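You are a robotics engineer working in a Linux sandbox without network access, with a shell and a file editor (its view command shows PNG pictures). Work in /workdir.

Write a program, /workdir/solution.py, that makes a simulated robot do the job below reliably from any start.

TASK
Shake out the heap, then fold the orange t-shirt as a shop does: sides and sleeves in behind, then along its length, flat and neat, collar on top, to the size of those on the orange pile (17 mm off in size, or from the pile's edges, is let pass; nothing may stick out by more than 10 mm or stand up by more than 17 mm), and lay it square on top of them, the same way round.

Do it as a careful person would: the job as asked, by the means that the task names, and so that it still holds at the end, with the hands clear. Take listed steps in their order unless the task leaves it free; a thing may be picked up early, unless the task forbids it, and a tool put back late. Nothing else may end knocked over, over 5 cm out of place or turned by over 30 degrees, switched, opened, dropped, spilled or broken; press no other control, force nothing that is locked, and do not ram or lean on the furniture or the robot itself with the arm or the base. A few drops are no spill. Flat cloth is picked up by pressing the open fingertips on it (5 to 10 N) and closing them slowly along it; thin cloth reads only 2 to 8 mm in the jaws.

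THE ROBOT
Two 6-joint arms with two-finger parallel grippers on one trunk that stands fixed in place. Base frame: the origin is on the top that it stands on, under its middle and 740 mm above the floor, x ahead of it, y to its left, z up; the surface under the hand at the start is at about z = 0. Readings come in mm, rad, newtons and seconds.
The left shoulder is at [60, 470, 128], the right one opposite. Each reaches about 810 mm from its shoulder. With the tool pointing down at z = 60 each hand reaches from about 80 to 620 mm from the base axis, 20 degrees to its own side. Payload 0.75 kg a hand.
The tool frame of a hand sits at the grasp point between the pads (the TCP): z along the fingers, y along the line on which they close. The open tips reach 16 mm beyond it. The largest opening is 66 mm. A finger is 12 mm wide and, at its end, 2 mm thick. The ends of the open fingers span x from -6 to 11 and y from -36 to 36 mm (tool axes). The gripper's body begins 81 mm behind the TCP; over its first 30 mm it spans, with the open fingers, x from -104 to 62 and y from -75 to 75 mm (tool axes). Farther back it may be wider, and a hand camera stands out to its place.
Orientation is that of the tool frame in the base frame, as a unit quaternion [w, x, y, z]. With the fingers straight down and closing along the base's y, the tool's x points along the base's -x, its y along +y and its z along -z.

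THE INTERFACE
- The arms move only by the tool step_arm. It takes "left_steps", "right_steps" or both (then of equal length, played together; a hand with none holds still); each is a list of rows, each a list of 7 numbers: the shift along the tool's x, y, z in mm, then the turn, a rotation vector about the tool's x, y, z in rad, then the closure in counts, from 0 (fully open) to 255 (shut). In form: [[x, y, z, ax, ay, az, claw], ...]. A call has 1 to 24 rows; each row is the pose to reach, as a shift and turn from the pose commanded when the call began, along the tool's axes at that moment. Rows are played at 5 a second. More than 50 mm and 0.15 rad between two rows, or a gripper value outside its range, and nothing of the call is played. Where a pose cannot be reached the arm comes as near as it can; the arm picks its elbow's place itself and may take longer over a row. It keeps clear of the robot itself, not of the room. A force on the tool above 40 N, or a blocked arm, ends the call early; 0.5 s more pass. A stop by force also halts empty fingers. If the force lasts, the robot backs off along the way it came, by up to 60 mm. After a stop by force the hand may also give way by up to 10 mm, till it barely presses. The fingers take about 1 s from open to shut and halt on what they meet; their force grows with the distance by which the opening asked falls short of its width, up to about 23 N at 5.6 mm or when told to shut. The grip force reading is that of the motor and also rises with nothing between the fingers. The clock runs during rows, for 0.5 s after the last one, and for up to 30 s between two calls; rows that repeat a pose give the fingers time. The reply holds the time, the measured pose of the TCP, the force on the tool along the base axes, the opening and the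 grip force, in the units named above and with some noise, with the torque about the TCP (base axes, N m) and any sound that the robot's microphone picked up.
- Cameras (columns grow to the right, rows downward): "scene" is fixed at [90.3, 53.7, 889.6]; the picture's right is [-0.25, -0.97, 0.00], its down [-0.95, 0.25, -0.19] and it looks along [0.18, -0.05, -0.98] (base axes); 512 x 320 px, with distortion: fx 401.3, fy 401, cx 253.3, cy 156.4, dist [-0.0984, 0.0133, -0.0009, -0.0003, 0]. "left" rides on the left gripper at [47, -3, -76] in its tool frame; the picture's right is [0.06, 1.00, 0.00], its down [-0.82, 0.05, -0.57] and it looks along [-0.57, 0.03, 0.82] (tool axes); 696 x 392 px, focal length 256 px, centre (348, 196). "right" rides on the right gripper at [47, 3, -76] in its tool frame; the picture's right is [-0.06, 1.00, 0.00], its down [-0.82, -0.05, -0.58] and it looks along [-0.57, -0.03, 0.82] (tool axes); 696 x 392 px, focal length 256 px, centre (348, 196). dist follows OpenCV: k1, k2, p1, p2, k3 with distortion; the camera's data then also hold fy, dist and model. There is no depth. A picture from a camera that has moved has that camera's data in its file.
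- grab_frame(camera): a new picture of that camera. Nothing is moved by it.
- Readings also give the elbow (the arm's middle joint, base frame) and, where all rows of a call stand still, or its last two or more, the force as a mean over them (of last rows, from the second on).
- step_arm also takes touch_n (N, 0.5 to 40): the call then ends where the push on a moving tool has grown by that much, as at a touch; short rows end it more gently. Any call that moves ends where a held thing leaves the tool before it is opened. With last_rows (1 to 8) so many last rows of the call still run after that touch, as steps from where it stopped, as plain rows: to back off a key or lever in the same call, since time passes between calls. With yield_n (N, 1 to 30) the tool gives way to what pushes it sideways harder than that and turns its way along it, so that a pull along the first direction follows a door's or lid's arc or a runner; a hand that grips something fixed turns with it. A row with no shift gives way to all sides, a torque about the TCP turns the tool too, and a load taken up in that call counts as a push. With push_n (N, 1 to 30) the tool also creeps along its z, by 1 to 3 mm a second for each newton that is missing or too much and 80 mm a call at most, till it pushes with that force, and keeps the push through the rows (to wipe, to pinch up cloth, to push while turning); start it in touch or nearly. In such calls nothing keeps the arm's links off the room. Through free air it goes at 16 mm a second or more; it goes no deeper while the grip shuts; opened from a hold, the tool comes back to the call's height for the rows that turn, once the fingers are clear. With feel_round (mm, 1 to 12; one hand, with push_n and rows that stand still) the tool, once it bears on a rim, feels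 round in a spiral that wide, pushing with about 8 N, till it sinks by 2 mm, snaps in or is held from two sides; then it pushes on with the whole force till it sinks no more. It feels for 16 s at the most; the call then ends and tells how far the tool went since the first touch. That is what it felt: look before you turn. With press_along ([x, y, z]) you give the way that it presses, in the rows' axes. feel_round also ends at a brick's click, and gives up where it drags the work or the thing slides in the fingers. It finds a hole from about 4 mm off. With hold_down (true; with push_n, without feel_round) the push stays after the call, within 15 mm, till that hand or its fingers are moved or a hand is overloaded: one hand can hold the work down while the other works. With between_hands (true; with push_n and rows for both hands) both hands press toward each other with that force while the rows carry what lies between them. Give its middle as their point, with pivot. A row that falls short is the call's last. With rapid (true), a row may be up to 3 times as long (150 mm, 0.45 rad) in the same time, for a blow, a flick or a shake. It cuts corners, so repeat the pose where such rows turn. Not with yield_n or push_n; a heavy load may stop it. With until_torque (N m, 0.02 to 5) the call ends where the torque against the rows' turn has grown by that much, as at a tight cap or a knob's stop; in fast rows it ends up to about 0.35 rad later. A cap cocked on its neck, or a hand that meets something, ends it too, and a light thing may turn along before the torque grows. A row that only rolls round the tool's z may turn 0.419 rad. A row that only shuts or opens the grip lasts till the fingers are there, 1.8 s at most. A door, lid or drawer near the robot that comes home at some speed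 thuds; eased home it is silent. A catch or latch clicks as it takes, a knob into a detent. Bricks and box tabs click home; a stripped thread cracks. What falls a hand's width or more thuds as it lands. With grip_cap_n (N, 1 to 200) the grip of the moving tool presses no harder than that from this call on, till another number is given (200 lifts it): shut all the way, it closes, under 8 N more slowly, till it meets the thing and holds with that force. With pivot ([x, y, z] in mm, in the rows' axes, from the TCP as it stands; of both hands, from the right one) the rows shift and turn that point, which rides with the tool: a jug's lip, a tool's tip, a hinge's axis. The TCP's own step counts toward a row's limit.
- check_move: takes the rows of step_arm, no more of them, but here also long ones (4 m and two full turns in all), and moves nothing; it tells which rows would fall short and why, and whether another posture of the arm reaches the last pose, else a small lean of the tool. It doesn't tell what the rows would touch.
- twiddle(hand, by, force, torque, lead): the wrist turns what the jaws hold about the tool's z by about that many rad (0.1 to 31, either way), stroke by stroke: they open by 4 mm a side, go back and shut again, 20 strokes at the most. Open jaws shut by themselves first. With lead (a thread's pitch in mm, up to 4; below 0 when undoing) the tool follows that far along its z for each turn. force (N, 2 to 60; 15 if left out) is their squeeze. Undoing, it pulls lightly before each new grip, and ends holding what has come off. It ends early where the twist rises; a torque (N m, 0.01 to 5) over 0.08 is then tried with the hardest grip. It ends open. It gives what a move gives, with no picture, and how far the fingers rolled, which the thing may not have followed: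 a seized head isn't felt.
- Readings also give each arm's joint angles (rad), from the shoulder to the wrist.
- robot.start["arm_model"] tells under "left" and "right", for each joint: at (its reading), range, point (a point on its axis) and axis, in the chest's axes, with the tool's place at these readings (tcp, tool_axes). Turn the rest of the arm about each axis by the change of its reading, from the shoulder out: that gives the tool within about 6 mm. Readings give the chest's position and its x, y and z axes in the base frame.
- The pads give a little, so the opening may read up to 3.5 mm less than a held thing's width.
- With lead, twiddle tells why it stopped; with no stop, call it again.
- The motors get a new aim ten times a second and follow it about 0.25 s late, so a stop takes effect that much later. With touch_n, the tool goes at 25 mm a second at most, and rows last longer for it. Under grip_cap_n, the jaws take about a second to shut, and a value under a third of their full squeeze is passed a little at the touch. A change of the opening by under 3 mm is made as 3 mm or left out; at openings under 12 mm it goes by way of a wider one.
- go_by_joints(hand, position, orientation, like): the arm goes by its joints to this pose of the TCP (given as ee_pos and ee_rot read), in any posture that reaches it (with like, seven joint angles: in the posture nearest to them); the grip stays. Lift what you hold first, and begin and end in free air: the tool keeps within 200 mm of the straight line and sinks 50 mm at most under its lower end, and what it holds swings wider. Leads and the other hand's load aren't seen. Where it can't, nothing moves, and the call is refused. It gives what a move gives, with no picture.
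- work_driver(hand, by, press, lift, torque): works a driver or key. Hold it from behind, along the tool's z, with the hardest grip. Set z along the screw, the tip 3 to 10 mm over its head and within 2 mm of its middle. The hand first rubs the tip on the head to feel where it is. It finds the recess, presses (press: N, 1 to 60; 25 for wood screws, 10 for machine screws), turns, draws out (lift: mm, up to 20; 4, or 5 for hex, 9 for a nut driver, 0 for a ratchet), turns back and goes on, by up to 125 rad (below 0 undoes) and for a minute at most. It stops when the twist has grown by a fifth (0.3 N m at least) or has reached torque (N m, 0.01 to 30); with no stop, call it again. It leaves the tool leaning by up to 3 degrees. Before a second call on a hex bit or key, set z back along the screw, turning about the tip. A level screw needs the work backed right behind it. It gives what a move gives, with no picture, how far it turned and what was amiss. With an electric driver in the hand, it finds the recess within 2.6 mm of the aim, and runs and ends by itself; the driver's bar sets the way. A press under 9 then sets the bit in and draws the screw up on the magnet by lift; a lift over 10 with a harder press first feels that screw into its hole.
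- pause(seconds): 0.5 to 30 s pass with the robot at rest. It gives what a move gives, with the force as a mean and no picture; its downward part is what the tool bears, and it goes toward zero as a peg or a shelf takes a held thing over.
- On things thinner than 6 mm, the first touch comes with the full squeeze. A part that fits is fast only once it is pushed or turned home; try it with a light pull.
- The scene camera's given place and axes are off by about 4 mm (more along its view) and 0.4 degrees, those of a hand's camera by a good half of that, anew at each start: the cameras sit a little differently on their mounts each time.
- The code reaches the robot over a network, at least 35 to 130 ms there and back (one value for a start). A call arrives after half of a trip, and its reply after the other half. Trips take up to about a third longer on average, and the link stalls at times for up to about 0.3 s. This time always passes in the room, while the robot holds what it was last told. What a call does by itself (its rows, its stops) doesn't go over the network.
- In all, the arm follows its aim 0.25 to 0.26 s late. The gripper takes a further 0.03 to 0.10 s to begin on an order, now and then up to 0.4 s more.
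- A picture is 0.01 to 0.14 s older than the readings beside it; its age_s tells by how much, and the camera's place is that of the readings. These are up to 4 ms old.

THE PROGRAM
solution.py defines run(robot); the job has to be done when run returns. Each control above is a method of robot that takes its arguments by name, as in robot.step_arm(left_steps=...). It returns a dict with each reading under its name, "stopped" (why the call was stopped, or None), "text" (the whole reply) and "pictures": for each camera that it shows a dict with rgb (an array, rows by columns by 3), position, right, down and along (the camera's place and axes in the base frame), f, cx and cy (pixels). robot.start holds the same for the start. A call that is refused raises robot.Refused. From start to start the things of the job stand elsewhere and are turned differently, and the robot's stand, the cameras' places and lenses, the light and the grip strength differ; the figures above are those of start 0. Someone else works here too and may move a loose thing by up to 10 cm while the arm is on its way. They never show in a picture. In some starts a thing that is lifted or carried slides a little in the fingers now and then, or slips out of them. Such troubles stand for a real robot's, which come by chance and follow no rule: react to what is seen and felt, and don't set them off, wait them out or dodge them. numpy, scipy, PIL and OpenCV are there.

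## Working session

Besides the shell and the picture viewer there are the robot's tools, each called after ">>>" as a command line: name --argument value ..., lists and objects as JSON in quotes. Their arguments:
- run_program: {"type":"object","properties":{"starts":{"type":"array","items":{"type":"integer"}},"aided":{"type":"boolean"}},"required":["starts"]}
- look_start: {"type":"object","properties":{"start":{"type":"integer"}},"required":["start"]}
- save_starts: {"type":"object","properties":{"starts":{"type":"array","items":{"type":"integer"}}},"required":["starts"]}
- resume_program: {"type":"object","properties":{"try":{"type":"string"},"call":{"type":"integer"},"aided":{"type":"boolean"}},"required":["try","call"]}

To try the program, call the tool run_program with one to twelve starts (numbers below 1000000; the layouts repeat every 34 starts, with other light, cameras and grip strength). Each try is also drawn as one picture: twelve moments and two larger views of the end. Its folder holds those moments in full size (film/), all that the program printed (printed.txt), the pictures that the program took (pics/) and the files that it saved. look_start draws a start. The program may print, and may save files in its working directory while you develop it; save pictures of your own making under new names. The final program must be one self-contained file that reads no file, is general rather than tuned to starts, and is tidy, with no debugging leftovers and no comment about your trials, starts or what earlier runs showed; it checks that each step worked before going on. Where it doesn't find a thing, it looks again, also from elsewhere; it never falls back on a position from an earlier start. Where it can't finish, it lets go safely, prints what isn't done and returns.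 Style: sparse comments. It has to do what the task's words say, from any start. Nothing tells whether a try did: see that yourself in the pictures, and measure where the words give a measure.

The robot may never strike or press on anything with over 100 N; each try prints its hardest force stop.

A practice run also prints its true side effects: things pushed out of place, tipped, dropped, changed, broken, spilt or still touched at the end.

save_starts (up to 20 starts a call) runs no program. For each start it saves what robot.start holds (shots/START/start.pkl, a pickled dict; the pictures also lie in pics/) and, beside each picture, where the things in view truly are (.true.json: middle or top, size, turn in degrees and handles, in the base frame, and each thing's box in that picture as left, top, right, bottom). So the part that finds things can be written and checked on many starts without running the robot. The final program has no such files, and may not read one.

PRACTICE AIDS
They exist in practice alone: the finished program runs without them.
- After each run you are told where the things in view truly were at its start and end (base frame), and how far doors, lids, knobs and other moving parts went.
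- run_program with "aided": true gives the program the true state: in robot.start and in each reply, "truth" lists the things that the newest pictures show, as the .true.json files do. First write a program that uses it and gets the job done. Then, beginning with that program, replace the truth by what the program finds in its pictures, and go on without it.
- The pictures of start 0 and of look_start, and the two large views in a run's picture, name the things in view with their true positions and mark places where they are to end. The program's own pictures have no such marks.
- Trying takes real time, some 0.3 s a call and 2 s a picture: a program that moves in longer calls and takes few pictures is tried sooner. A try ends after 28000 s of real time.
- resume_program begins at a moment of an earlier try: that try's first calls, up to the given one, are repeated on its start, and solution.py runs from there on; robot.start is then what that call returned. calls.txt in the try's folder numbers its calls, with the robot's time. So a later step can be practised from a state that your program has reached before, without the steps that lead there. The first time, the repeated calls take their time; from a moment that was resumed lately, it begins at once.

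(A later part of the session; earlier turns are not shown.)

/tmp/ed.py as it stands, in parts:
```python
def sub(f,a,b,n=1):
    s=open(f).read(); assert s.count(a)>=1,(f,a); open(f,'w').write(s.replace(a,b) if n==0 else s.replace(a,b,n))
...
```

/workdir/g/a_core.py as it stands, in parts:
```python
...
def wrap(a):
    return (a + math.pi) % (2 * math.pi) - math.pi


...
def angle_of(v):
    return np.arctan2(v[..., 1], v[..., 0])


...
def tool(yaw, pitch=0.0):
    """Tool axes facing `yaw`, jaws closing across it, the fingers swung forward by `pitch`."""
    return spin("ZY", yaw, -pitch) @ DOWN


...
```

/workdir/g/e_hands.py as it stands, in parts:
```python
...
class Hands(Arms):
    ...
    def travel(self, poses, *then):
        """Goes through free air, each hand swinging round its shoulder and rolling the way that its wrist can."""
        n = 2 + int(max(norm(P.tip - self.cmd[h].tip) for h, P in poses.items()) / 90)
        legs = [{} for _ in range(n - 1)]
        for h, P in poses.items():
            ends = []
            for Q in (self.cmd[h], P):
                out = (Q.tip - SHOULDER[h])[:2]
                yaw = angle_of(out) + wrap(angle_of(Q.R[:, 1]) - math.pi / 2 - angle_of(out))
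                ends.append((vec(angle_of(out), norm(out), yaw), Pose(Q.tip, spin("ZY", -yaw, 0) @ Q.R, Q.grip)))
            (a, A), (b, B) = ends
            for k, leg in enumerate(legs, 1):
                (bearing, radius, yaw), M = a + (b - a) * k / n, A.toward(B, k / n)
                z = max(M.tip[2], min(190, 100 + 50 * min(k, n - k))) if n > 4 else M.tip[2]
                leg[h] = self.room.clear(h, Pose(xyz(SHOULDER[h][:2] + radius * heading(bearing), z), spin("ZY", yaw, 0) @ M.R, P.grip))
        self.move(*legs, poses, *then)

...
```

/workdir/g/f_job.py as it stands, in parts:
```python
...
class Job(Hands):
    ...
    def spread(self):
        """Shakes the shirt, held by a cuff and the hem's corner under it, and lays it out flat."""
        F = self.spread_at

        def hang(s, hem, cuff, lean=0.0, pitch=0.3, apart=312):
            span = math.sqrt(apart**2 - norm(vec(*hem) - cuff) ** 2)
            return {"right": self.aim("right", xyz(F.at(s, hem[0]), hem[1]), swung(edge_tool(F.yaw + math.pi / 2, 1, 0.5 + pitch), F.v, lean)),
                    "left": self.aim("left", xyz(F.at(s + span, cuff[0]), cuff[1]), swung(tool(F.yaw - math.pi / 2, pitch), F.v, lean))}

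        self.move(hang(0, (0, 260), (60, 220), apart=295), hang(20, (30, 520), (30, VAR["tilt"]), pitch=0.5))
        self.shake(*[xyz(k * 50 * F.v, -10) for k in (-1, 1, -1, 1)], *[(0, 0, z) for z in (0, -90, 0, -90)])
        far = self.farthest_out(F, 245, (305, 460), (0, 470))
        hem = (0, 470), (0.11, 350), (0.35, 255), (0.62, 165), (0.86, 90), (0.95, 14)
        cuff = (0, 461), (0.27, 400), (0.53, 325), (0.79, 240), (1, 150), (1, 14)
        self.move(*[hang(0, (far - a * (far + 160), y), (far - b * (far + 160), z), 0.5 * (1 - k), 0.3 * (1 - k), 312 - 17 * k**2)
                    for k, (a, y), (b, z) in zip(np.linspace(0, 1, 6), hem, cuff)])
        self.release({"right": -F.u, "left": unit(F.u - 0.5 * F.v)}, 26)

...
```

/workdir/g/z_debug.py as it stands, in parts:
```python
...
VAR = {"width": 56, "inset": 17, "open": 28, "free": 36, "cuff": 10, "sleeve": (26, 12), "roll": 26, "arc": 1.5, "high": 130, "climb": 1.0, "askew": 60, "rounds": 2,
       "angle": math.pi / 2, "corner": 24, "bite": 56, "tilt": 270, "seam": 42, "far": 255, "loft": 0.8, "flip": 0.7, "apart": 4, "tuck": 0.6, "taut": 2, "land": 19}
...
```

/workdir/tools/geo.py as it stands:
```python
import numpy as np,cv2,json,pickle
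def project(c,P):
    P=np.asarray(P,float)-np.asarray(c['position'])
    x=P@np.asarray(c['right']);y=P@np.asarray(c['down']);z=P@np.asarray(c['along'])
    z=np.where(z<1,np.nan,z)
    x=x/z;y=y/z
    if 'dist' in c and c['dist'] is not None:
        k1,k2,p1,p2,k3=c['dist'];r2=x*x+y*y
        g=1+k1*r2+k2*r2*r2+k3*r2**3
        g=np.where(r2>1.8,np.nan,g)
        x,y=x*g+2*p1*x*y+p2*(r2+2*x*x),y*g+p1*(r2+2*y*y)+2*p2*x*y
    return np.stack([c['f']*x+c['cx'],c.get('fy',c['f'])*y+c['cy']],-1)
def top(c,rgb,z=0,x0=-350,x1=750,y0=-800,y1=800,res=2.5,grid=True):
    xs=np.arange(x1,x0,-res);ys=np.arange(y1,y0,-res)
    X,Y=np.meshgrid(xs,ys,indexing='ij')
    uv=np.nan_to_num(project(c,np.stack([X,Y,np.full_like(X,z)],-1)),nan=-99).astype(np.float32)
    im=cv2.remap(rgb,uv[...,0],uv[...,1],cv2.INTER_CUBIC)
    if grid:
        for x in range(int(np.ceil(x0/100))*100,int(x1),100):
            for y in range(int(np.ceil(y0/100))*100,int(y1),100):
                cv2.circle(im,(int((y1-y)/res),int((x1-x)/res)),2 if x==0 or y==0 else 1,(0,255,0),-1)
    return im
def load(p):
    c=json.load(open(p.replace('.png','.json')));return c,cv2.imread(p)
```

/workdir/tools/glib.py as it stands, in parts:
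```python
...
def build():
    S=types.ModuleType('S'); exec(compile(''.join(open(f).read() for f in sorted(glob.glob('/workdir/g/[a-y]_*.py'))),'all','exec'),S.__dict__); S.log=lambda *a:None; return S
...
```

```bash
cd /workdir && cat > /tmp/e4.py <<'EOF'
import sys; sys.path.insert(0,'tools')
from ed import sub, between
sub('g/e_hands.py','''                yaw = angle_of(out) + wrap(angle_of(Q.R[:, 1]) - math.pi / 2 - angle_of(out))''','''                yaw = angle_of(out) + wrap(math.atan2(-Q.R[1, 0] - Q.R[0, 1], Q.R[1, 1] - Q.R[0, 0]) - angle_of(out))''')
sub('g/f_job.py','hang(20, (30, 520), (30, VAR["tilt"]), pitch=0.5)','hang(20, (-15, 520), (-15, VAR["tilt"]), pitch=0.5)')
EOF
python3 /tmp/e4.py && python3 - <<'EOF'
import sys; sys.path.insert(0,'/workdir/tools')
import glib,math
S=glib.build()
for y,p in ((0.3,0.2),(-2,0.9),(2.5,0)):
    R=S.tool(y,p);print(y,math.atan2(-R[1,0]-R[0,1],R[1,1]-R[0,0]))
EOF
python3 tools/variants.py "{204:dict(high=130),205:dict(high=290,cuff=25,arc=2.0),206:dict(high=88,cuff=38,apart=8),208:dict(high=170,cuff=25,flip=1.1,apart=1),209:dict(high=130,cuff=38,arc=2.0,loft=0.6),211:dict(high=170,flip=1.1,angle=0.8,taut=5),212:dict(high=88,cuff=25,loft=0.6,taut=5,arc=2.0),214:dict(high=290,cuff=38,flip=1.1,angle=0.8),216:dict(high=88,loft=0.95,apart=8,angle=0.8),221:dict(high=170,cuff=25,loft=0.95,arc=2.0,taut=0),229:dict(high=130,cuff=38,apart=1,tuck=0.9),232:dict(high=130,cuff=25,tuck=0.9,apart=8)}" && OMP_NUM_THREADS=1 python3 tools/fake3.py 204 205 206 208 209 211 212 214 216 221 229 232 6 | sed 's/\[ *[0-9. -]*\] [-0-9.]* c[0-9]* //g' | cut -c1-200; python3 tools/build.py; grep -n "def truth" -A8 tools/glib.py
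```

```text
0.3 0.3
-2 -2.0
2.5 2.5
204 t=232 cpu=12.1 lim 660 pile [  99. -257.] ['strip 430 185 order 0 drag 250 cost 26', 'stack 230 184 [223.  73.] -2.91', 'tow run 70 lead 140 via [75  0] cost 69 strain 20', 'over [ -6. -16.  -6.  
205 t=225 cpu=11.7 lim 554 pile [345. 298.] ['strip 429 185 order 0 drag 290 cost 26', 'stack 232 185 [221. 124.] -3.02', 'tow run 70 lead 140 via [-75 -75] cost 78 strain 160', 'over [ -5. -13.  -5. 
206 t=230 cpu=11.5 lim 588 pile [  20. -252.] ['strip 430 186 order 0 drag 230 cost 24', 'stack 231 184 [231.  75.] -2.91', 'tow run 120 lead 140 via [75  0] cost 52 strain 24', 'over [ -6. -16.  -5. 
208 t=234 cpu=11.8 lim 540 pile [  -7. -217.] ['strip 430 185 order 0 drag 250 cost 34', 'stack 231 183 [156.  41.] -2.9', 'tow run 120 lead 80 via [75 75] cost 40 strain 0', 'over [ -6. -15.  -6.  -7
209 t=230 cpu=11.3 lim 548 pile [341. 236.] ['strip 429 186 order 0 drag 250 cost 30', 'stack 230 183 [244.  10.] -2.92', 'tow run 120 lead 80 via [-75   0] cost 50 strain 10', 'over [ -6. -14.  -6.  
211 t=243 cpu=11.3 lim 500 pile [315. 154.] ['strip 430 186 order 0 drag 270 cost 31', 'stack 232 184 [220. -34.] -2.91', 'tow run 120 lead 80 via [-150    0] cost 76 strain 14', 'over [ -6. -14.  -6.
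212 t=234 cpu=11.7 lim 530 pile [ -40. -235.] ['strip 429 186 order 0 drag 230 cost 32', 'stack 230 184 [182.  71.] -2.91', 'tow run 70 lead 80 via [225  75] cost 57 strain 12', 'over [ -6. -16.  -7. 
214 t=234 cpu=11.7 lim 746 pile [ 120. -252.] ['strip 430 185 order 0 drag 190 cost 23', 'stack 231 184 [256.  30.] -2.7', 'tow run 70 lead 140 via [ 75 -75] cost 67 strain 14', 'over [ -7. -15.  -6. 
      flat: right -22 row 16 [[445.0, -244.0, 35.0]]
216 t=233 cpu=11.2 lim 550 pile [321. 253.] ['strip 430 186 order 0 drag 230 cost 28', 'stack 231 184 [234.  51.] -2.98', 'tow run 70 lead 30 via [-225  -75] cost 103 strain 51', 'over [ -6. -14.  -6.
221 t=238 cpu=11.3 lim 754 pile [ 164. -237.] ['strip 430 185 order 0 drag 270 cost 25', 'stack 231 183 [246.  45.] -2.77', 'tow run 70 lead 140 via [150  75] cost 90 strain 34', 'over [ -6. -15.  -6.
229 t=242 cpu=11.3 lim 538 pile [ -85. -200.] ['strip 429 185 order 0 drag 290 cost 28', 'stack 231 184 [162. 130.] -2.91', 'tow run 170 lead 30 via [ 0 75] cost 42 strain 1', 'over [ -8. -16.  -6.  -
      dragged: right -10 row 13 [[123.0, -20.0, 90.0]]
      landed: right -7 row 1 [[-129.0, 84.0, 67.0]]
232 t=233 cpu=10.7 lim 552 pile [351. 392.] ['strip 430 185 order 0 drag 290 cost 19', 'stack 231 184 [230. 165.] -2.78', 'tow run 70 lead 140 via [-225 -150] cost 86 strain 70', 'over [ -5. -14.  -5.
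      dragged: right -6 row 14 [[208.0, 9.0, 90.0]]
      towing: right -48 row 14 [[291.0, 285.0, 130.0]]
      towing: right -42 row 3 [[317.0, 267.0, 122.0]]
6 t=243 cpu=10.8 lim 542 pile [314. 333.] ['strip 430 186 order 0 drag 290 cost 26', 'stack 232 184 [221. 123.] -3.04', 'tow run 70 lead 80 via [-225  -75] cost 83 strain 186', 'over [ -6. -15.  -6.  
      folded: right -39 row 6 [[387.0, 250.0, 155.0]]
      towing: left -5 row 10 [[137.0, 395.0, 88.0]]
      towing: right -26 row 18 [[301.0, 331.0, 88.0]]
      towing: right -29 row 12 [[326.0, 260.0, 88.0]]
      alone: right -78 row 4 [[402.0, 117.0, 185.0]]
11:def truth(n): return json.load(open(f'/workdir/shots/{n}/pics/000_scene.true.json'))['things']
12-def tagged(d):
13-    L=open(d+'/log.txt').read().split('\n');tags=['start']+[l[3:].strip() for l in L if l.startswith('==')]
14-    return dict(zip(tags,sorted(glob.glob(d+'/pics/*_scene.png'))))
15-def tags(d):
16-    """[(tag, scene picture path, last truth line)] of a run in the new log format"""
17-    L=open(d+'/log.txt').read().split('\n');fs=sorted(glob.glob(d+'/pics/*_scene.png'));out=[];tr=''
18-    for i,l in enumerate(L):
19-        if l.startswith('    truth'): tr=l
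```

>>> run_program --starts '[204,205,206,208,209,211,212,214,216,221,229,232]' --aided true

```text
start 204: the program ran to its end; ended at 281 s after 152 calls; force stops 0; side effects: none; picture: runs/024_start204/film.png
truly, at the start (base frame, mm): orange t-shirt middle [296.0, 54.0, 32.0], its own corners (two of the hem, then the upper outer ends) [[225.0, 17.0, 1.0], [288.0, 54.0, 1.0], [382.0, -17.0, 1.0], [214.0, 101.0, 1.0]], the middle of its top edge [382.0, 68.0, 5.0], 21% lying open; folded orange t-shirt middle [99.0, -257.0, 39.0], turned -95.0 degrees; folded orange t-shirt middle [109.0, -259.0, 18.0], turned -98.0 degrees; shirt board middle [96.0, -252.0, 4.0], turned -97.0 degrees
truly, at the end (base frame, mm): orange t-shirt middle [92.0, -265.0, 66.0], its own corners (two of the hem, then the upper outer ends) [[179.0, -247.0, 53.0], [157.0, -322.0, 64.0], [61.0, -306.0, 61.0], [114.0, -306.0, 78.0]], the middle of its top edge [213.0, -300.0, 65.0], 26% lying open; folded orange t-shirt middle [95.0, -256.0, 39.0], turned -96.0 degrees; folded orange t-shirt middle [109.0, -259.0, 18.0], turned -98.0 degrees; shirt board middle [96.0, -252.0, 4.0], turned -97.0 degrees

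start 205: the program ran to its end; ended at 135 s after 71 calls; force stops 0; side effects: none; picture: runs/024_start205/film.png
truly, at the start (base frame, mm): orange t-shirt middle [114.0, 34.0, 32.0], its own corners (two of the hem, then the upper outer ends) [[191.0, 16.0, 1.0], [119.0, 29.0, 1.0], [94.0, 143.0, 1.0], [145.0, -56.0, 1.0]], the middle of its top edge [39.0, 80.0, 5.0], 21% lying open; folded orange t-shirt middle [345.0, 298.0, 39.0], turned 71.0 degrees; folded orange t-shirt middle [335.0, 295.0, 18.0], turned 69.0 degrees; shirt board middle [346.0, 292.0, 4.0], turned 70.0 degrees
truly, at the end (base frame, mm): orange t-shirt middle [286.0, -98.0, 5.0], its own corners (two of the hem, then the upper outer ends) [[156.0, -327.0, 11.0], [453.0, -307.0, 6.0], [450.0, -69.0, 1.0], [128.0, 8.0, 21.0]], the middle of its top edge [279.0, 92.0, 2.0], 89% lying open; folded orange t-shirt middle [345.0, 298.0, 39.0], turned 71.0 degrees; folded orange t-shirt middle [335.0, 295.0, 18.0], turned 69.0 degrees; shirt board middle [346.0, 292.0, 4.0], turned 70.0 degrees
Trouble: the fingers did not get the cloth.
Not done: the shirt does not lie neatly folded on the pile.

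start 206: the program ran to its end; ended at 140 s after 69 calls; force stops 1, the hardest at 40 N; side effects: none; picture: runs/024_start206/film.png
truly, at the start (base frame, mm): orange t-shirt middle [260.0, 128.0, 32.0], its own corners (two of the hem, then the upper outer ends) [[181.0, 114.0, 1.0], [252.0, 131.0, 1.0], [322.0, 36.0, 1.0], [195.0, 198.0, 1.0]], the middle of its top edge [346.0, 117.0, 5.0], 21% lying open
truly, at the end (base frame, mm): orange t-shirt middle [294.0, 44.0, 8.0], its own corners (two of the hem, then the upper outer ends) [[431.0, 253.0, 8.0], [195.0, 233.0, 7.0], [164.0, -56.0, 19.0], [482.0, 15.0, 1.0]], the middle of its top edge [289.0, -41.0, 2.0], 74% lying open
Trouble: the shirt does not come to lie flat.
Not done: the shirt does not lie neatly folded on the pile.

start 208: the program ran to its end; ended at 108 s after 53 calls; force stops 0; side effects: none; picture: runs/024_start208/film.png
truly, at the start (base frame, mm): orange t-shirt middle [225.0, 64.0, 32.0], its own corners (two of the hem, then the upper outer ends) [[149.0, 87.0, 1.0], [220.0, 69.0, 1.0], [237.0, -47.0, 1.0], [200.0, 155.0, 1.0]], the middle of its top edge [296.0, 13.0, 5.0], 21% lying open; folded orange t-shirt middle [-7.0, -217.0, 39.0], turned -73.0 degrees; folded orange t-shirt middle [2.0, -206.0, 18.0], turned -75.0 degrees
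truly, at the end (base frame, mm): orange t-shirt middle [233.0, 62.0, 13.0], its own corners (two of the hem, then the upper outer ends) [[179.0, 264.0, 15.0], [366.0, 205.0, 2.0], [402.0, 25.0, 7.0], [133.0, -37.0, 15.0]], the middle of its top edge [245.0, -58.0, 2.0], 55% lying open
Trouble: the shirt's side is not to be seen.
Not done: the shirt does not lie neatly folded on the pile.

start 209: the program ran to its end; ended at 106 s after 59 calls; force stops 2, the hardest at 40 N; side effects: none; picture: runs/024_start209/film.png
truly, at the start (base frame, mm): orange t-shirt middle [167.0, -41.0, 32.0], its own corners (two of the hem, then the upper outer ends) [[244.0, -19.0, 1.0], [175.0, -43.0, 1.0], [98.0, 46.0, 1.0], [238.0, -104.0, 1.0]], the middle of its top edge [80.0, -36.0, 5.0], 21% lying open; folded orange t-shirt middle [341.0, 236.0, 39.0], turned 116.0 degrees; folded orange t-shirt middle [334.0, 231.0, 18.0], turned 113.0 degrees; shirt board middle [346.0, 233.0, 4.0], turned 114.0 degrees
truly, at the end (base frame, mm): orange t-shirt middle [313.0, -188.0, 11.0], its own corners (two of the hem, then the upper outer ends) [[495.0, -322.0, 3.0], [230.0, -403.0, 1.0], [163.0, -90.0, 9.0], [516.0, -80.0, 7.0]], the middle of its top edge [279.0, -133.0, 10.0], 59% lying open; folded orange t-shirt middle [341.0, 236.0, 39.0], turned 116.0 degrees; folded orange t-shirt middle [334.0, 231.0, 18.0], turned 113.0 degrees; shirt board middle [346.0, 233.0, 4.0], turned 114.0 degrees
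Trouble: the fingers did not get the cloth.
Not done: the shirt does not lie neatly folded on the pile.

start 211: the program ran to its end; ended at 181 s after 90 calls; force stops 0; side effects: none; picture: runs/024_start211/film.png
truly, at the start (base frame, mm): orange t-shirt middle [65.0, -168.0, 32.0], its own corners (two of the hem, then the upper outer ends) [[143.0, -151.0, 1.0], [72.0, -170.0, 1.0], [0.0, -77.0, 1.0], [131.0, -235.0, 1.0]], the middle of its top edge [-22.0, -158.0, 5.0], 21% lying open; folded orange t-shirt middle [315.0, 154.0, 39.0], turned 83.0 degrees; folded orange t-shirt middle [305.0, 157.0, 18.0], turned 81.0 degrees; shirt board middle [317.0, 149.0, 4.0], turned 82.0 degrees
truly, at the end (base frame, mm): orange t-shirt middle [231.0, -258.0, 10.0], its own corners (two of the hem, then the upper outer ends) [[432.0, -404.0, 5.0], [205.0, -476.0, 6.0], [93.0, -187.0, 20.0], [379.0, -127.0, 1.0]], the middle of its top edge [187.0, -122.0, 2.0], 71% lying open; folded orange t-shirt middle [315.0, 154.0, 39.0], turned 83.0 degrees; folded orange t-shirt middle [305.0, 157.0, 18.0], turned 81.0 degrees
Trouble: the shirt does not come to lie flat.
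Not done: the shirt does not lie neatly folded on the pile.

start 212: the program ran to its end; ended at 118 s after 66 calls; force stops 4, the hardest at 49 N; side effects: none; picture: runs/024_start212/film.png
truly, at the start (base frame, mm): orange t-shirt middle [235.0, 5.0, 32.0], its own corners (two of the hem, then the upper outer ends) [[155.0, 9.0, 1.0], [228.0, 9.0, 1.0], [274.0, -99.0, 1.0], [188.0, 87.0, 1.0]], the middle of its top edge [316.0, -26.0, 5.0], 21% lying open
truly, at the end (base frame, mm): orange t-shirt middle [231.0, -2.0, 10.0], its own corners (two of the hem, then the upper outer ends) [[145.0, 197.0, 7.0], [364.0, 183.0, 2.0], [437.0, -38.0, 8.0], [141.0, -87.0, 14.0]], the middle of its top edge [254.0, -135.0, 3.0], 66% lying open
Trouble: the shirt's side is not to be seen.
Not done: the shirt does not lie neatly folded on the pile.

start 214: the program ran to its end; ended at 135 s after 69 calls; force stops 0; side effects: none; picture: runs/024_start214/film.png
truly, at the start (base frame, mm): orange t-shirt middle [407.0, 89.0, 32.0], its own corners (two of the hem, then the upper outer ends) [[328.0, 75.0, 1.0], [400.0, 91.0, 1.0], [468.0, -4.0, 1.0], [343.0, 159.0, 1.0]], the middle of its top edge [493.0, 76.0, 5.0], 20% lying open; folded orange t-shirt middle [120.0, -252.0, 39.0], turned -94.0 degrees; folded orange t-shirt middle [130.0, -253.0, 18.0], turned -96.0 degrees; shirt board middle [118.0, -247.0, 4.0], turned -95.0 degrees
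truly, at the end (base frame, mm): orange t-shirt middle [304.0, 135.0, 11.0], its own corners (two of the hem, then the upper outer ends) [[540.0, 82.0, 2.0], [331.0, 21.0, 2.0], [115.0, 94.0, 1.0], [396.0, 272.0, 8.0]], the middle of its top edge [205.0, 291.0, 2.0], 60% lying open; folded orange t-shirt middle [120.0, -252.0, 39.0], turned -94.0 degrees; folded orange t-shirt middle [130.0, -253.0, 18.0], turned -96.0 degrees; shirt board middle [118.0, -247.0, 4.0], turned -95.0 degrees
Trouble: the shirt's side is not to be seen.
Trouble: the shirt's side is not to be seen.
Not done: the shirt does not lie neatly folded on the pile.

start 216: the program ran to its end; ended at 304 s after 162 calls; force stops 0; side effects: none; picture: runs/024_start216/film.png
truly, at the start (base frame, mm): orange t-shirt middle [171.0, -88.0, 32.0], its own corners (two of the hem, then the upper outer ends) [[251.0, -87.0, 1.0], [177.0, -92.0, 1.0], [126.0, 13.0, 1.0], [223.0, -168.0, 1.0]], the middle of its top edge [87.0, -62.0, 5.0], 21% lying open; folded orange t-shirt middle [321.0, 253.0, 39.0], turned 95.0 degrees; folded orange t-shirt middle [309.0, 246.0, 18.0], turned 93.0 degrees; shirt board middle [325.0, 249.0, 4.0], turned 94.0 degrees
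truly, at the end (base frame, mm): orange t-shirt middle [256.0, -56.0, 18.0], its own corners (two of the hem, then the upper outer ends) [[294.0, -135.0, 6.0], [215.0, -113.0, 7.0], [272.0, -91.0, 29.0], [287.0, -8.0, 19.0]], the middle of its top edge [290.0, -158.0, 30.0], 23% lying open; folded orange t-shirt middle [321.0, 253.0, 39.0], turned 95.0 degrees; folded orange t-shirt middle [309.0, 246.0, 18.0], turned 93.0 degrees; shirt board middle [325.0, 249.0, 4.0], turned 94.0 degrees
Trouble: the fingers did not get the cloth.
Not done: the shirt does not lie neatly folded on the pile.

start 221: the program ran to its end; ended at 162 s after 84 calls; force stops 0; side effects: none; picture: runs/024_start221/film.png
truly, at the start (base frame, mm): orange t-shirt middle [349.0, 67.0, 32.0], its own corners (two of the hem, then the upper outer ends) [[276.0, 35.0, 1.0], [342.0, 68.0, 1.0], [431.0, -9.0, 1.0], [270.0, 119.0, 1.0]], the middle of its top edge [436.0, 75.0, 5.0], 21% lying open; folded orange t-shirt middle [164.0, -237.0, 39.0], turned -116.0 degrees; folded orange t-shirt middle [173.0, -233.0, 18.0], turned -118.0 degrees; shirt board middle [164.0, -232.0, 4.0], turned -117.0 degrees
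truly, at the end (base frame, mm): orange t-shirt middle [350.0, 92.0, 7.0], its own corners (two of the hem, then the upper outer ends) [[245.0, 284.0, 6.0], [481.0, 313.0, 5.0], [575.0, 29.0, 1.0], [193.0, -37.0, 13.0]], the middle of its top edge [387.0, -50.0, 2.0], 78% lying open; folded orange t-shirt middle [164.0, -237.0, 39.0], turned -116.0 degrees; folded orange t-shirt middle [173.0, -233.0, 18.0], turned -118.0 degrees; shirt board middle [164.0, -232.0, 4.0], turned -117.0 degrees
Trouble: the fingers did not get the cloth.
Not done: the shirt does not lie neatly folded on the pile.

start 229: the program ran to its end; ended at 111 s after 51 calls; force stops 0; side effects: none; picture: runs/024_start229/film.png
truly, at the start (base frame, mm): orange t-shirt middle [206.0, 87.0, 32.0], its own corners (two of the hem, then the upper outer ends) [[129.0, 67.0, 1.0], [199.0, 89.0, 1.0], [274.0, -1.0, 1.0], [137.0, 152.0, 1.0]], the middle of its top edge [293.0, 81.0, 5.0], 21% lying open
truly, at the end (base frame, mm): orange t-shirt middle [231.0, 3.0, 9.0], its own corners (two of the hem, then the upper outer ends) [[164.0, 197.0, 7.0], [370.0, 187.0, 2.0], [405.0, -15.0, 1.0], [128.0, -105.0, 16.0]], the middle of its top edge [230.0, -169.0, 4.0], 71% lying open
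Trouble: the shirt's side is not to be seen.
Not done: the shirt does not lie neatly folded on the pile.

start 232: the program ran to its end; ended at 156 s after 77 calls; force stops 0; side effects: none; picture: runs/024_start232/film.png
truly, at the start (base frame, mm): orange t-shirt middle [91.0, 105.0, 32.0], its own corners (two of the hem, then the upper outer ends) [[170.0, 105.0, 1.0], [97.0, 101.0, 1.0], [46.0, 207.0, 1.0], [142.0, 25.0, 1.0]], the middle of its top edge [8.0, 132.0, 5.0], 21% lying open; folded orange t-shirt middle [351.0, 392.0, 39.0], turned 96.0 degrees; folded orange t-shirt middle [339.0, 384.0, 18.0], turned 93.0 degrees; shirt board middle [354.0, 388.0, 4.0], turned 95.0 degrees
truly, at the end (base frame, mm): orange t-shirt middle [262.0, -8.0, 10.0], its own corners (two of the hem, then the upper outer ends) [[417.0, -195.0, 4.0], [193.0, -188.0, 10.0], [115.0, 103.0, 18.0], [471.0, 53.0, 8.0]], the middle of its top edge [271.0, 97.0, 5.0], 67% lying open; folded orange t-shirt middle [351.0, 392.0, 39.0], turned 96.0 degrees; folded orange t-shirt middle [339.0, 384.0, 18.0], turned 93.0 degrees; shirt board middle [354.0, 388.0, 4.0], turned 95.0 degrees
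Trouble: the shirt does not come to lie flat.
Not done: the shirt does not lie neatly folded on the pile.
```

```bash
cd /workdir && cp -r g src/g_batch4 && cat tools/grid.py && for d in runs/024_*; do echo $d $(grep -E "^(fit|respread|line|neckline|TROUBLE)" $d/log.txt | cut -c1-70 | tr '\n' ';'); done; python3 tools/grid.py '024_start204,024_start205,024_start206,024_start208,024_start209,024_start211' 'dropped,flat#0,flat#1,flat#2,flat#3' -20 640 -520 260 2.0 5
```

```text
import sys; sys.path.insert(0,'/workdir/tools')
from geo import *; from mont import mont; import glib
# grid.py '016_*' 'tag,tag#1,tag#-1' x0 x1 y0 y1 res cols [z]: tagged scene pictures, in the mirrored world
want=sys.argv[2].split(','); a=[float(v) for v in sys.argv[3:]];ims=[];lab=[]
for d in glib.runs(sys.argv[1]):
    T=glib.tags(d)
    for t in want:
        t,_,n=t.partition('#');ks=[x for x in T if x[0]==t]
        if ks and len(ks)>int(n or 0):
            _,f,tr=ks[int(n or 0)];c=glib.cam(f,glib.mirrored(d))
            ims.append(top(c,c['rgb'][...,::-1].copy(),a[6] if len(a)>6 else 0,*a[:5])); lab.append(d.split('start')[-1]+' '+t+' '+tr.split('top ')[-1])
mont(ims,int(a[5]),'/workdir/view/a.png',lab)
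runs/024_start204 fit 0.67 [ 362. -308.] 0.15;respread 380;fit 0.88 [ 317. -334.] -0.01;neckline 0.0189;line [[2.0, 100.0], [408.0, 94.0], [430.0, 57.0]] length 405;fit 0.82 [ 420. -278.] 0.51;neckline 0.0319;line [[3.0, 92.0], [417.0, 79.0], [439.0, 43.0]] length 414;fit 0.75 [ 414. -269.] 0.58;neckline 0.0;
runs/024_start205 fit 0.5 [ 356. -301.] 0.37;respread 307;fit 0.69 [ 314. -321.] 0.14;respread 419;TROUBLE the fingers did not get the cloth;
runs/024_start206 fit 0.59 [ 301. -283.] -0.05;respread 388;fit 0.5 [ 277. -251.] 0.19;respread 358;fit 0.57 [ 290. -320.] 0.05;respread 406;TROUBLE the shirt does not come to lie flat;
runs/024_start208 fit 0.54 [ 254. -278.] 0.09;respread 320;fit 0.45 [ 293. -364.] 0.33;respread 437;TROUBLE the shirt's side is not to be seen;
runs/024_start209 fit 0.48 [ 364. -368.] 0.34;respread 280;TROUBLE the fingers did not get the cloth;
runs/024_start211 fit 0.45 [ 308. -441.] 0.5;respread 285;fit 0.63 [ 289. -491.] 0.21;respread 374;fit 0.58 [ 331. -529.] 0.49;respread 467;TROUBLE the shirt does not come to lie flat;
runs/024_start212 fit 0.58 [ 228. -239.] -0.1;respread 362;fit 0.52 [ 249. -285.] 0.22;respread 440;TROUBLE the shirt's side is not to be seen;
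runs/024_start214 fit 0.53 [ 393. -377.] 0.36;respread 440;TROUBLE the shirt's side is not to be seen;fit 0.41 [ 211. -310.] -0.38;respread 375;TROUBLE the shirt's side is not to be seen;
runs/024_start216 fit 0.53 [ 353. -359.] 0.46;respread 305;fit 0.79 [ 297. -377.] 0.12;neckline 0.0;line [[8.0, 96.0], [400.0, 96.0], [418.0, 58.0]] length 391;fit 0.7 [ 323. -368.] 0.3;neckline 0.0;line [[2.0, 88.0], [410.0, 92.0], [424.0, 52.0]] length 409;fit 0.8 [ 318. -353.] 0.32;neckline 0.0277;line [[6.0, 86.0], [407.0, 97.0], [427.0, 59.0]] length 402;fit 0.62 [ 324. -370.] 0.34;neckline 0.0;TROUBLE the fingers did not get the cloth;
runs/024_start221 fit 0.49 [ 384. -307.] 0.03;respread 321;fit 0.63 [ 335. -338.] -0.05;respread 412;TROUBLE the fingers did not get the cloth;
runs/024_start229 fit 0.62 [ 244. -233.] -0.07;respread 344;fit 0.5 [ 243. -274.] 0.06;respread 436;TROUBLE the shirt's side is not to be seen;
runs/024_start232 fit 0.58 [ 311. -243.] 0.15;respread 297;fit 0.65 [ 284. -255.] -0.11;respread 363;fit 0.5 [ 281. -216.] 0.19;respread 325;TROUBLE the shirt does not come to lie flat;
```

View /workdir/view/a.png

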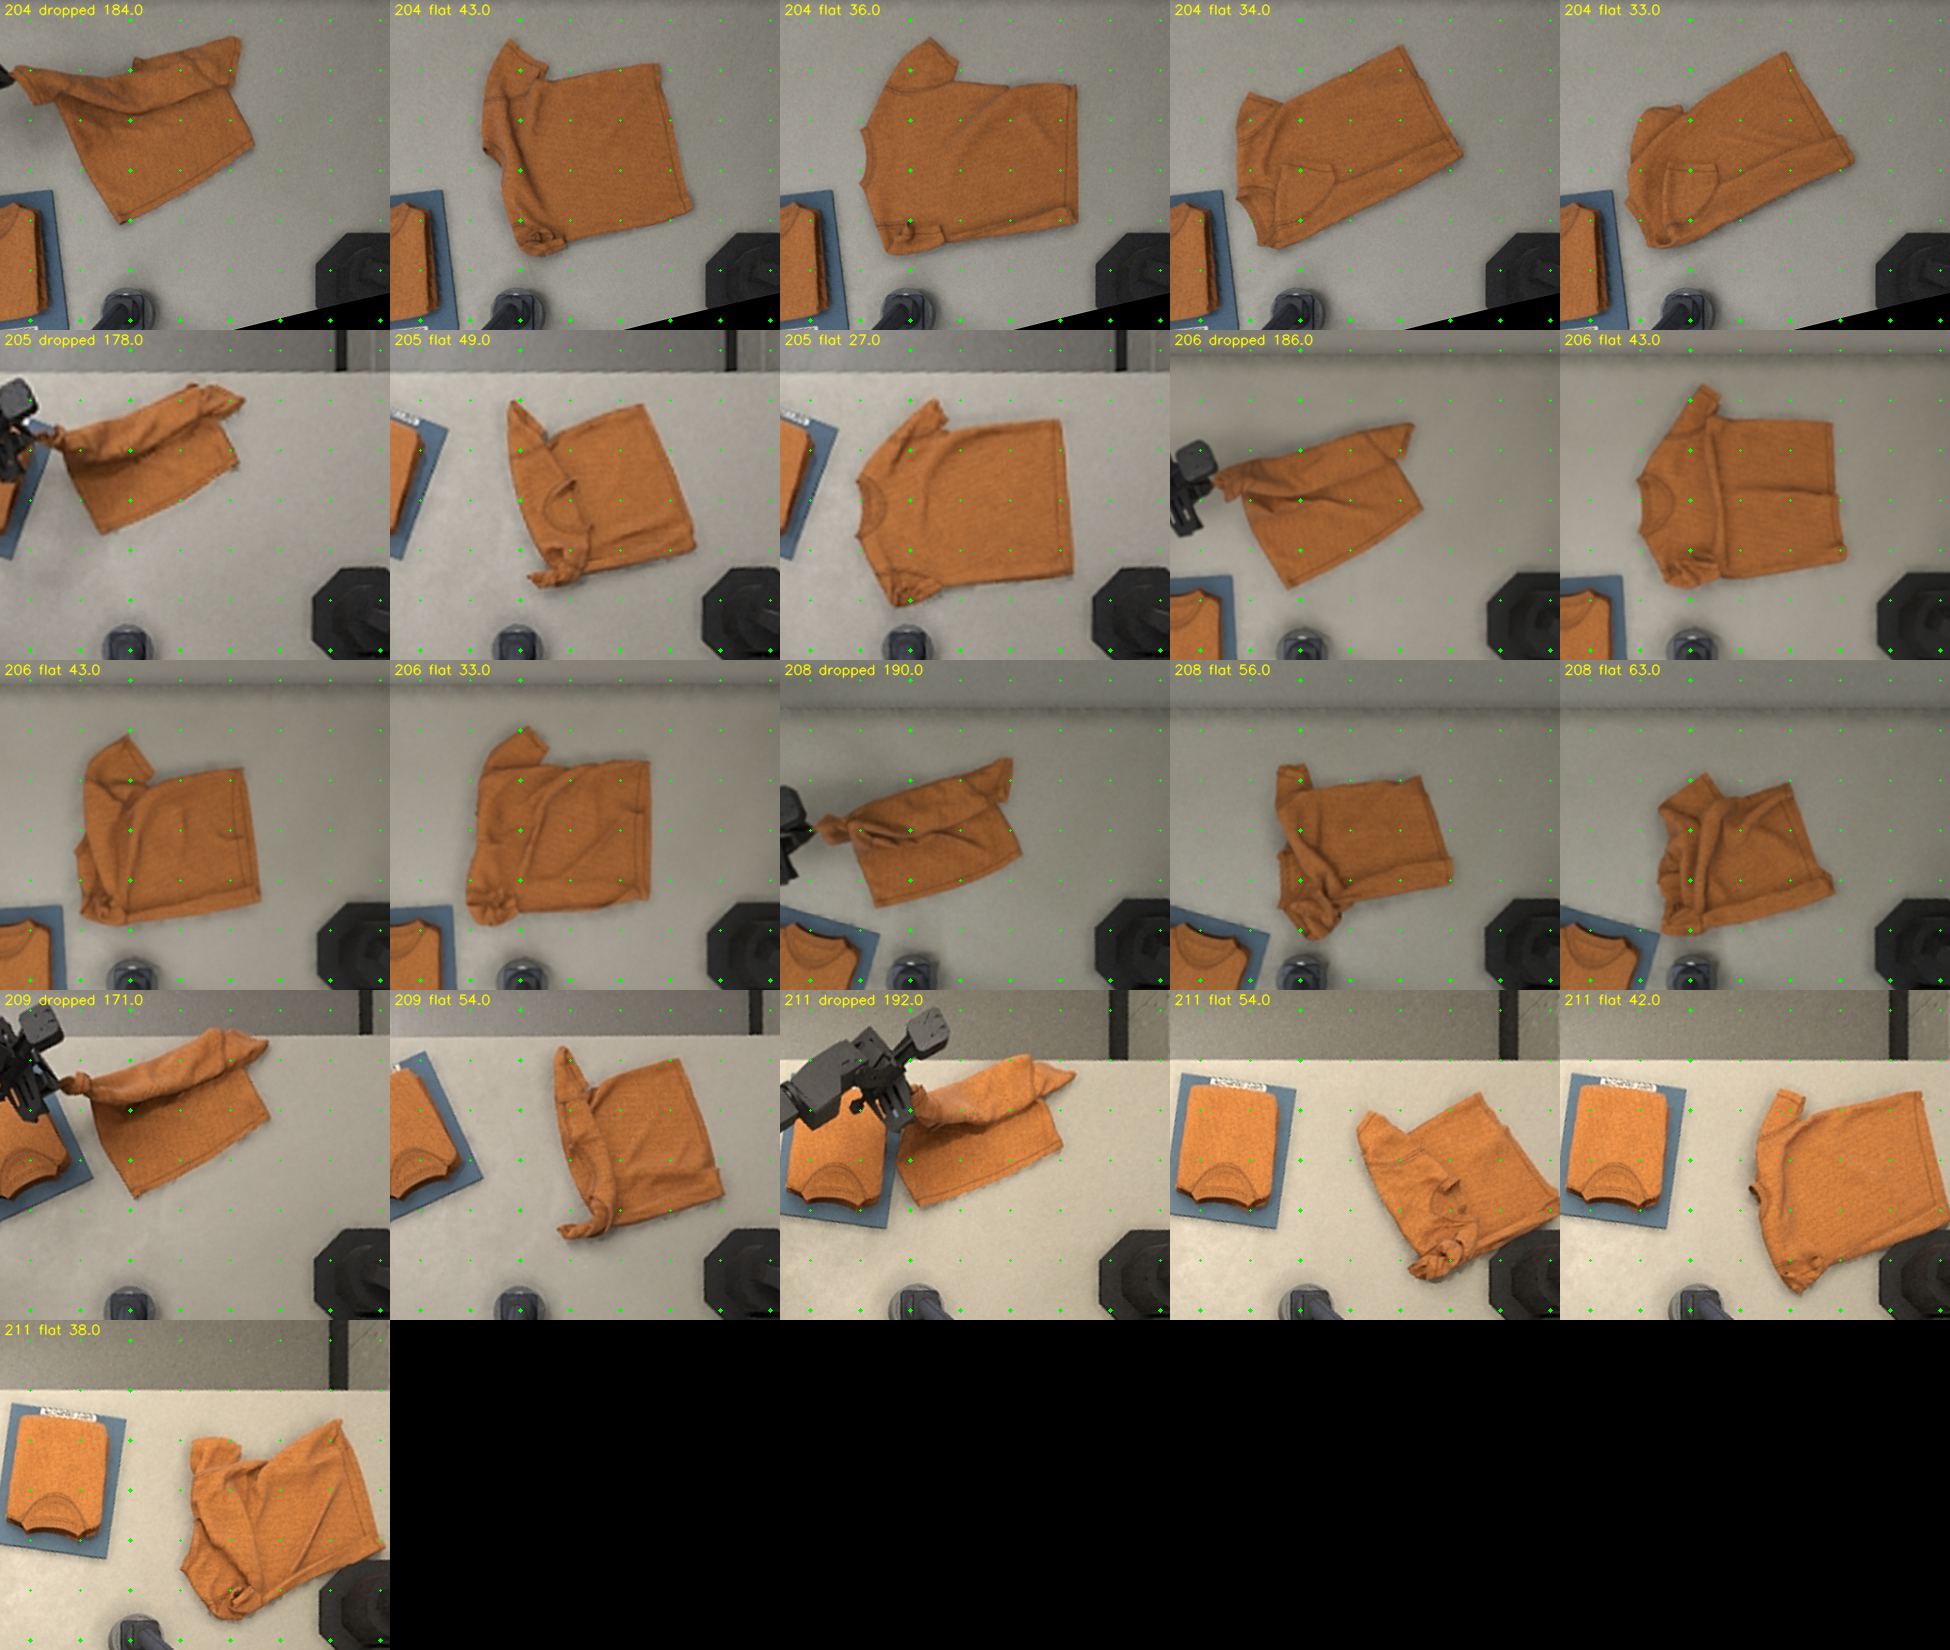

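```bash
cd /workdir && for d in runs/016_* runs/020_* runs/022_*; do n=${d##*start}; echo $d L$((n%34)) $(grep -E "^(room|fit)" $d/log.txt | sed 's/\[.*//' | tr '\n' ';'); done; python3 tools/grid.py '020_start103,020_start107,020_start114,020_start123,020_start124,022_start171,022_start177,022_start182,022_start191,022_start198,022_start202,020_start102,020_start104,020_start105' 'dropped,flat#0' -20 640 -520 260 2.4 6
```

```text
runs/016_start35 L1 room 546.0 False mirrored True;fit 0.86 ;fit 0.86 ;
runs/016_start36 L2 room 594.0 True mirrored False;fit 0.82 ;fit 0.89 ;
runs/016_start37 L3 room 776.0 True mirrored False;fit 0.86 ;fit 0.86 ;
runs/016_start38 L4 room 542.0 True mirrored False;fit 0.77 ;fit 0.92 ;
runs/016_start39 L5 room 548.0 False mirrored True;fit 0.84 ;fit 0.86 ;fit 0.8 ;
runs/016_start41 L7 room 496.0 False mirrored True;fit 0.56 ;
runs/016_start45 L11 room 740.0 True mirrored False;fit 0.64 ;fit 0.82 ;
runs/016_start46 L12 room 548.0 False mirrored True;fit 0.85 ;fit 0.87 ;
runs/016_start58 L24 room 492.0 True mirrored False;fit 0.72 ;fit 0.81 ;
runs/016_start64 L30 room 550.0 False mirrored True;fit 0.8 ;fit 0.8 ;
runs/016_start67 L33 room 586.0 True mirrored False;fit 0.9 ;fit 0.88 ;
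runs/016_start68 L0 room 650.0 True mirrored False;fit 0.74 ;fit 0.89 ;
runs/020_start102 L0 room 646.0 True mirrored False;fit 0.87 ;fit 0.92 ;
runs/020_start103 L1 room 550.0 False mirrored True;fit 0.81 ;fit 0.88 ;fit 0.9 ;
runs/020_start104 L2 room 590.0 True mirrored False;fit 0.65 ;fit 0.86 ;
runs/020_start105 L3 room 740.0 True mirrored False;fit 0.81 ;fit 0.89 ;
runs/020_start107 L5 room 548.0 False mirrored True;fit 0.81 ;fit 0.85 ;fit 0.87 ;
runs/020_start110 L8 room 550.0 True mirrored False;fit 0.78 ;fit 0.91 ;
runs/020_start113 L11 room 748.0 True mirrored False;fit 0.89 ;fit 0.92 ;
runs/020_start114 L12 room 556.0 False mirrored True;fit 0.75 ;fit 0.86 ;fit 0.88 ;
runs/020_start119 L17 room 740.0 True mirrored False;fit 0.86 ;fit 0.87 ;
runs/020_start123 L21 room 554.0 False mirrored True;fit 0.81 ;fit 0.85 ;fit 0.83 ;
runs/020_start124 L22 room 544.0 False mirrored True;fit 0.57 ;fit 0.62 ;fit 0.66 ;
runs/020_start126 L24 room 494.0 True mirrored False;fit 0.84 ;fit 0.88 ;
runs/022_start170 L0 room 636.0 True mirrored True;fit 0.8 ;fit 0.82 ;
runs/022_start171 L1 room 556.0 False mirrored False;fit 0.61 ;fit 0.53 ;
runs/022_start172 L2 room 586.0 True mirrored True;fit 0.6 ;fit 0.75 ;
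runs/022_start173 L3 room 742.0 True mirrored True;fit 0.71 ;fit 0.77 ;
runs/022_start174 L4 room 546.0 True mirrored True;fit 0.77 ;fit 0.75 ;
runs/022_start177 L7 room 496.0 False mirrored False;fit 0.63 ;
runs/022_start180 L10 room 748.0 True mirrored True;fit 0.73 ;fit 0.92 ;
runs/022_start182 L12 room 546.0 False mirrored False;fit 0.61 ;fit 0.62 ;fit 0.78 ;fit 0.81 ;
runs/022_start191 L21 room 558.0 False mirrored False;fit 0.65 ;fit 0.57 ;
runs/022_start195 L25 room 546.0 True mirrored True;fit 0.63 ;fit 0.81 ;
runs/022_start198 L28 room 546.0 False mirrored False;fit 0.61 ;fit 0.61 ;
runs/022_start202 L32 room 560.0 False mirrored False;fit 0.63 ;fit 0.63 ;fit 0.71 ;
```

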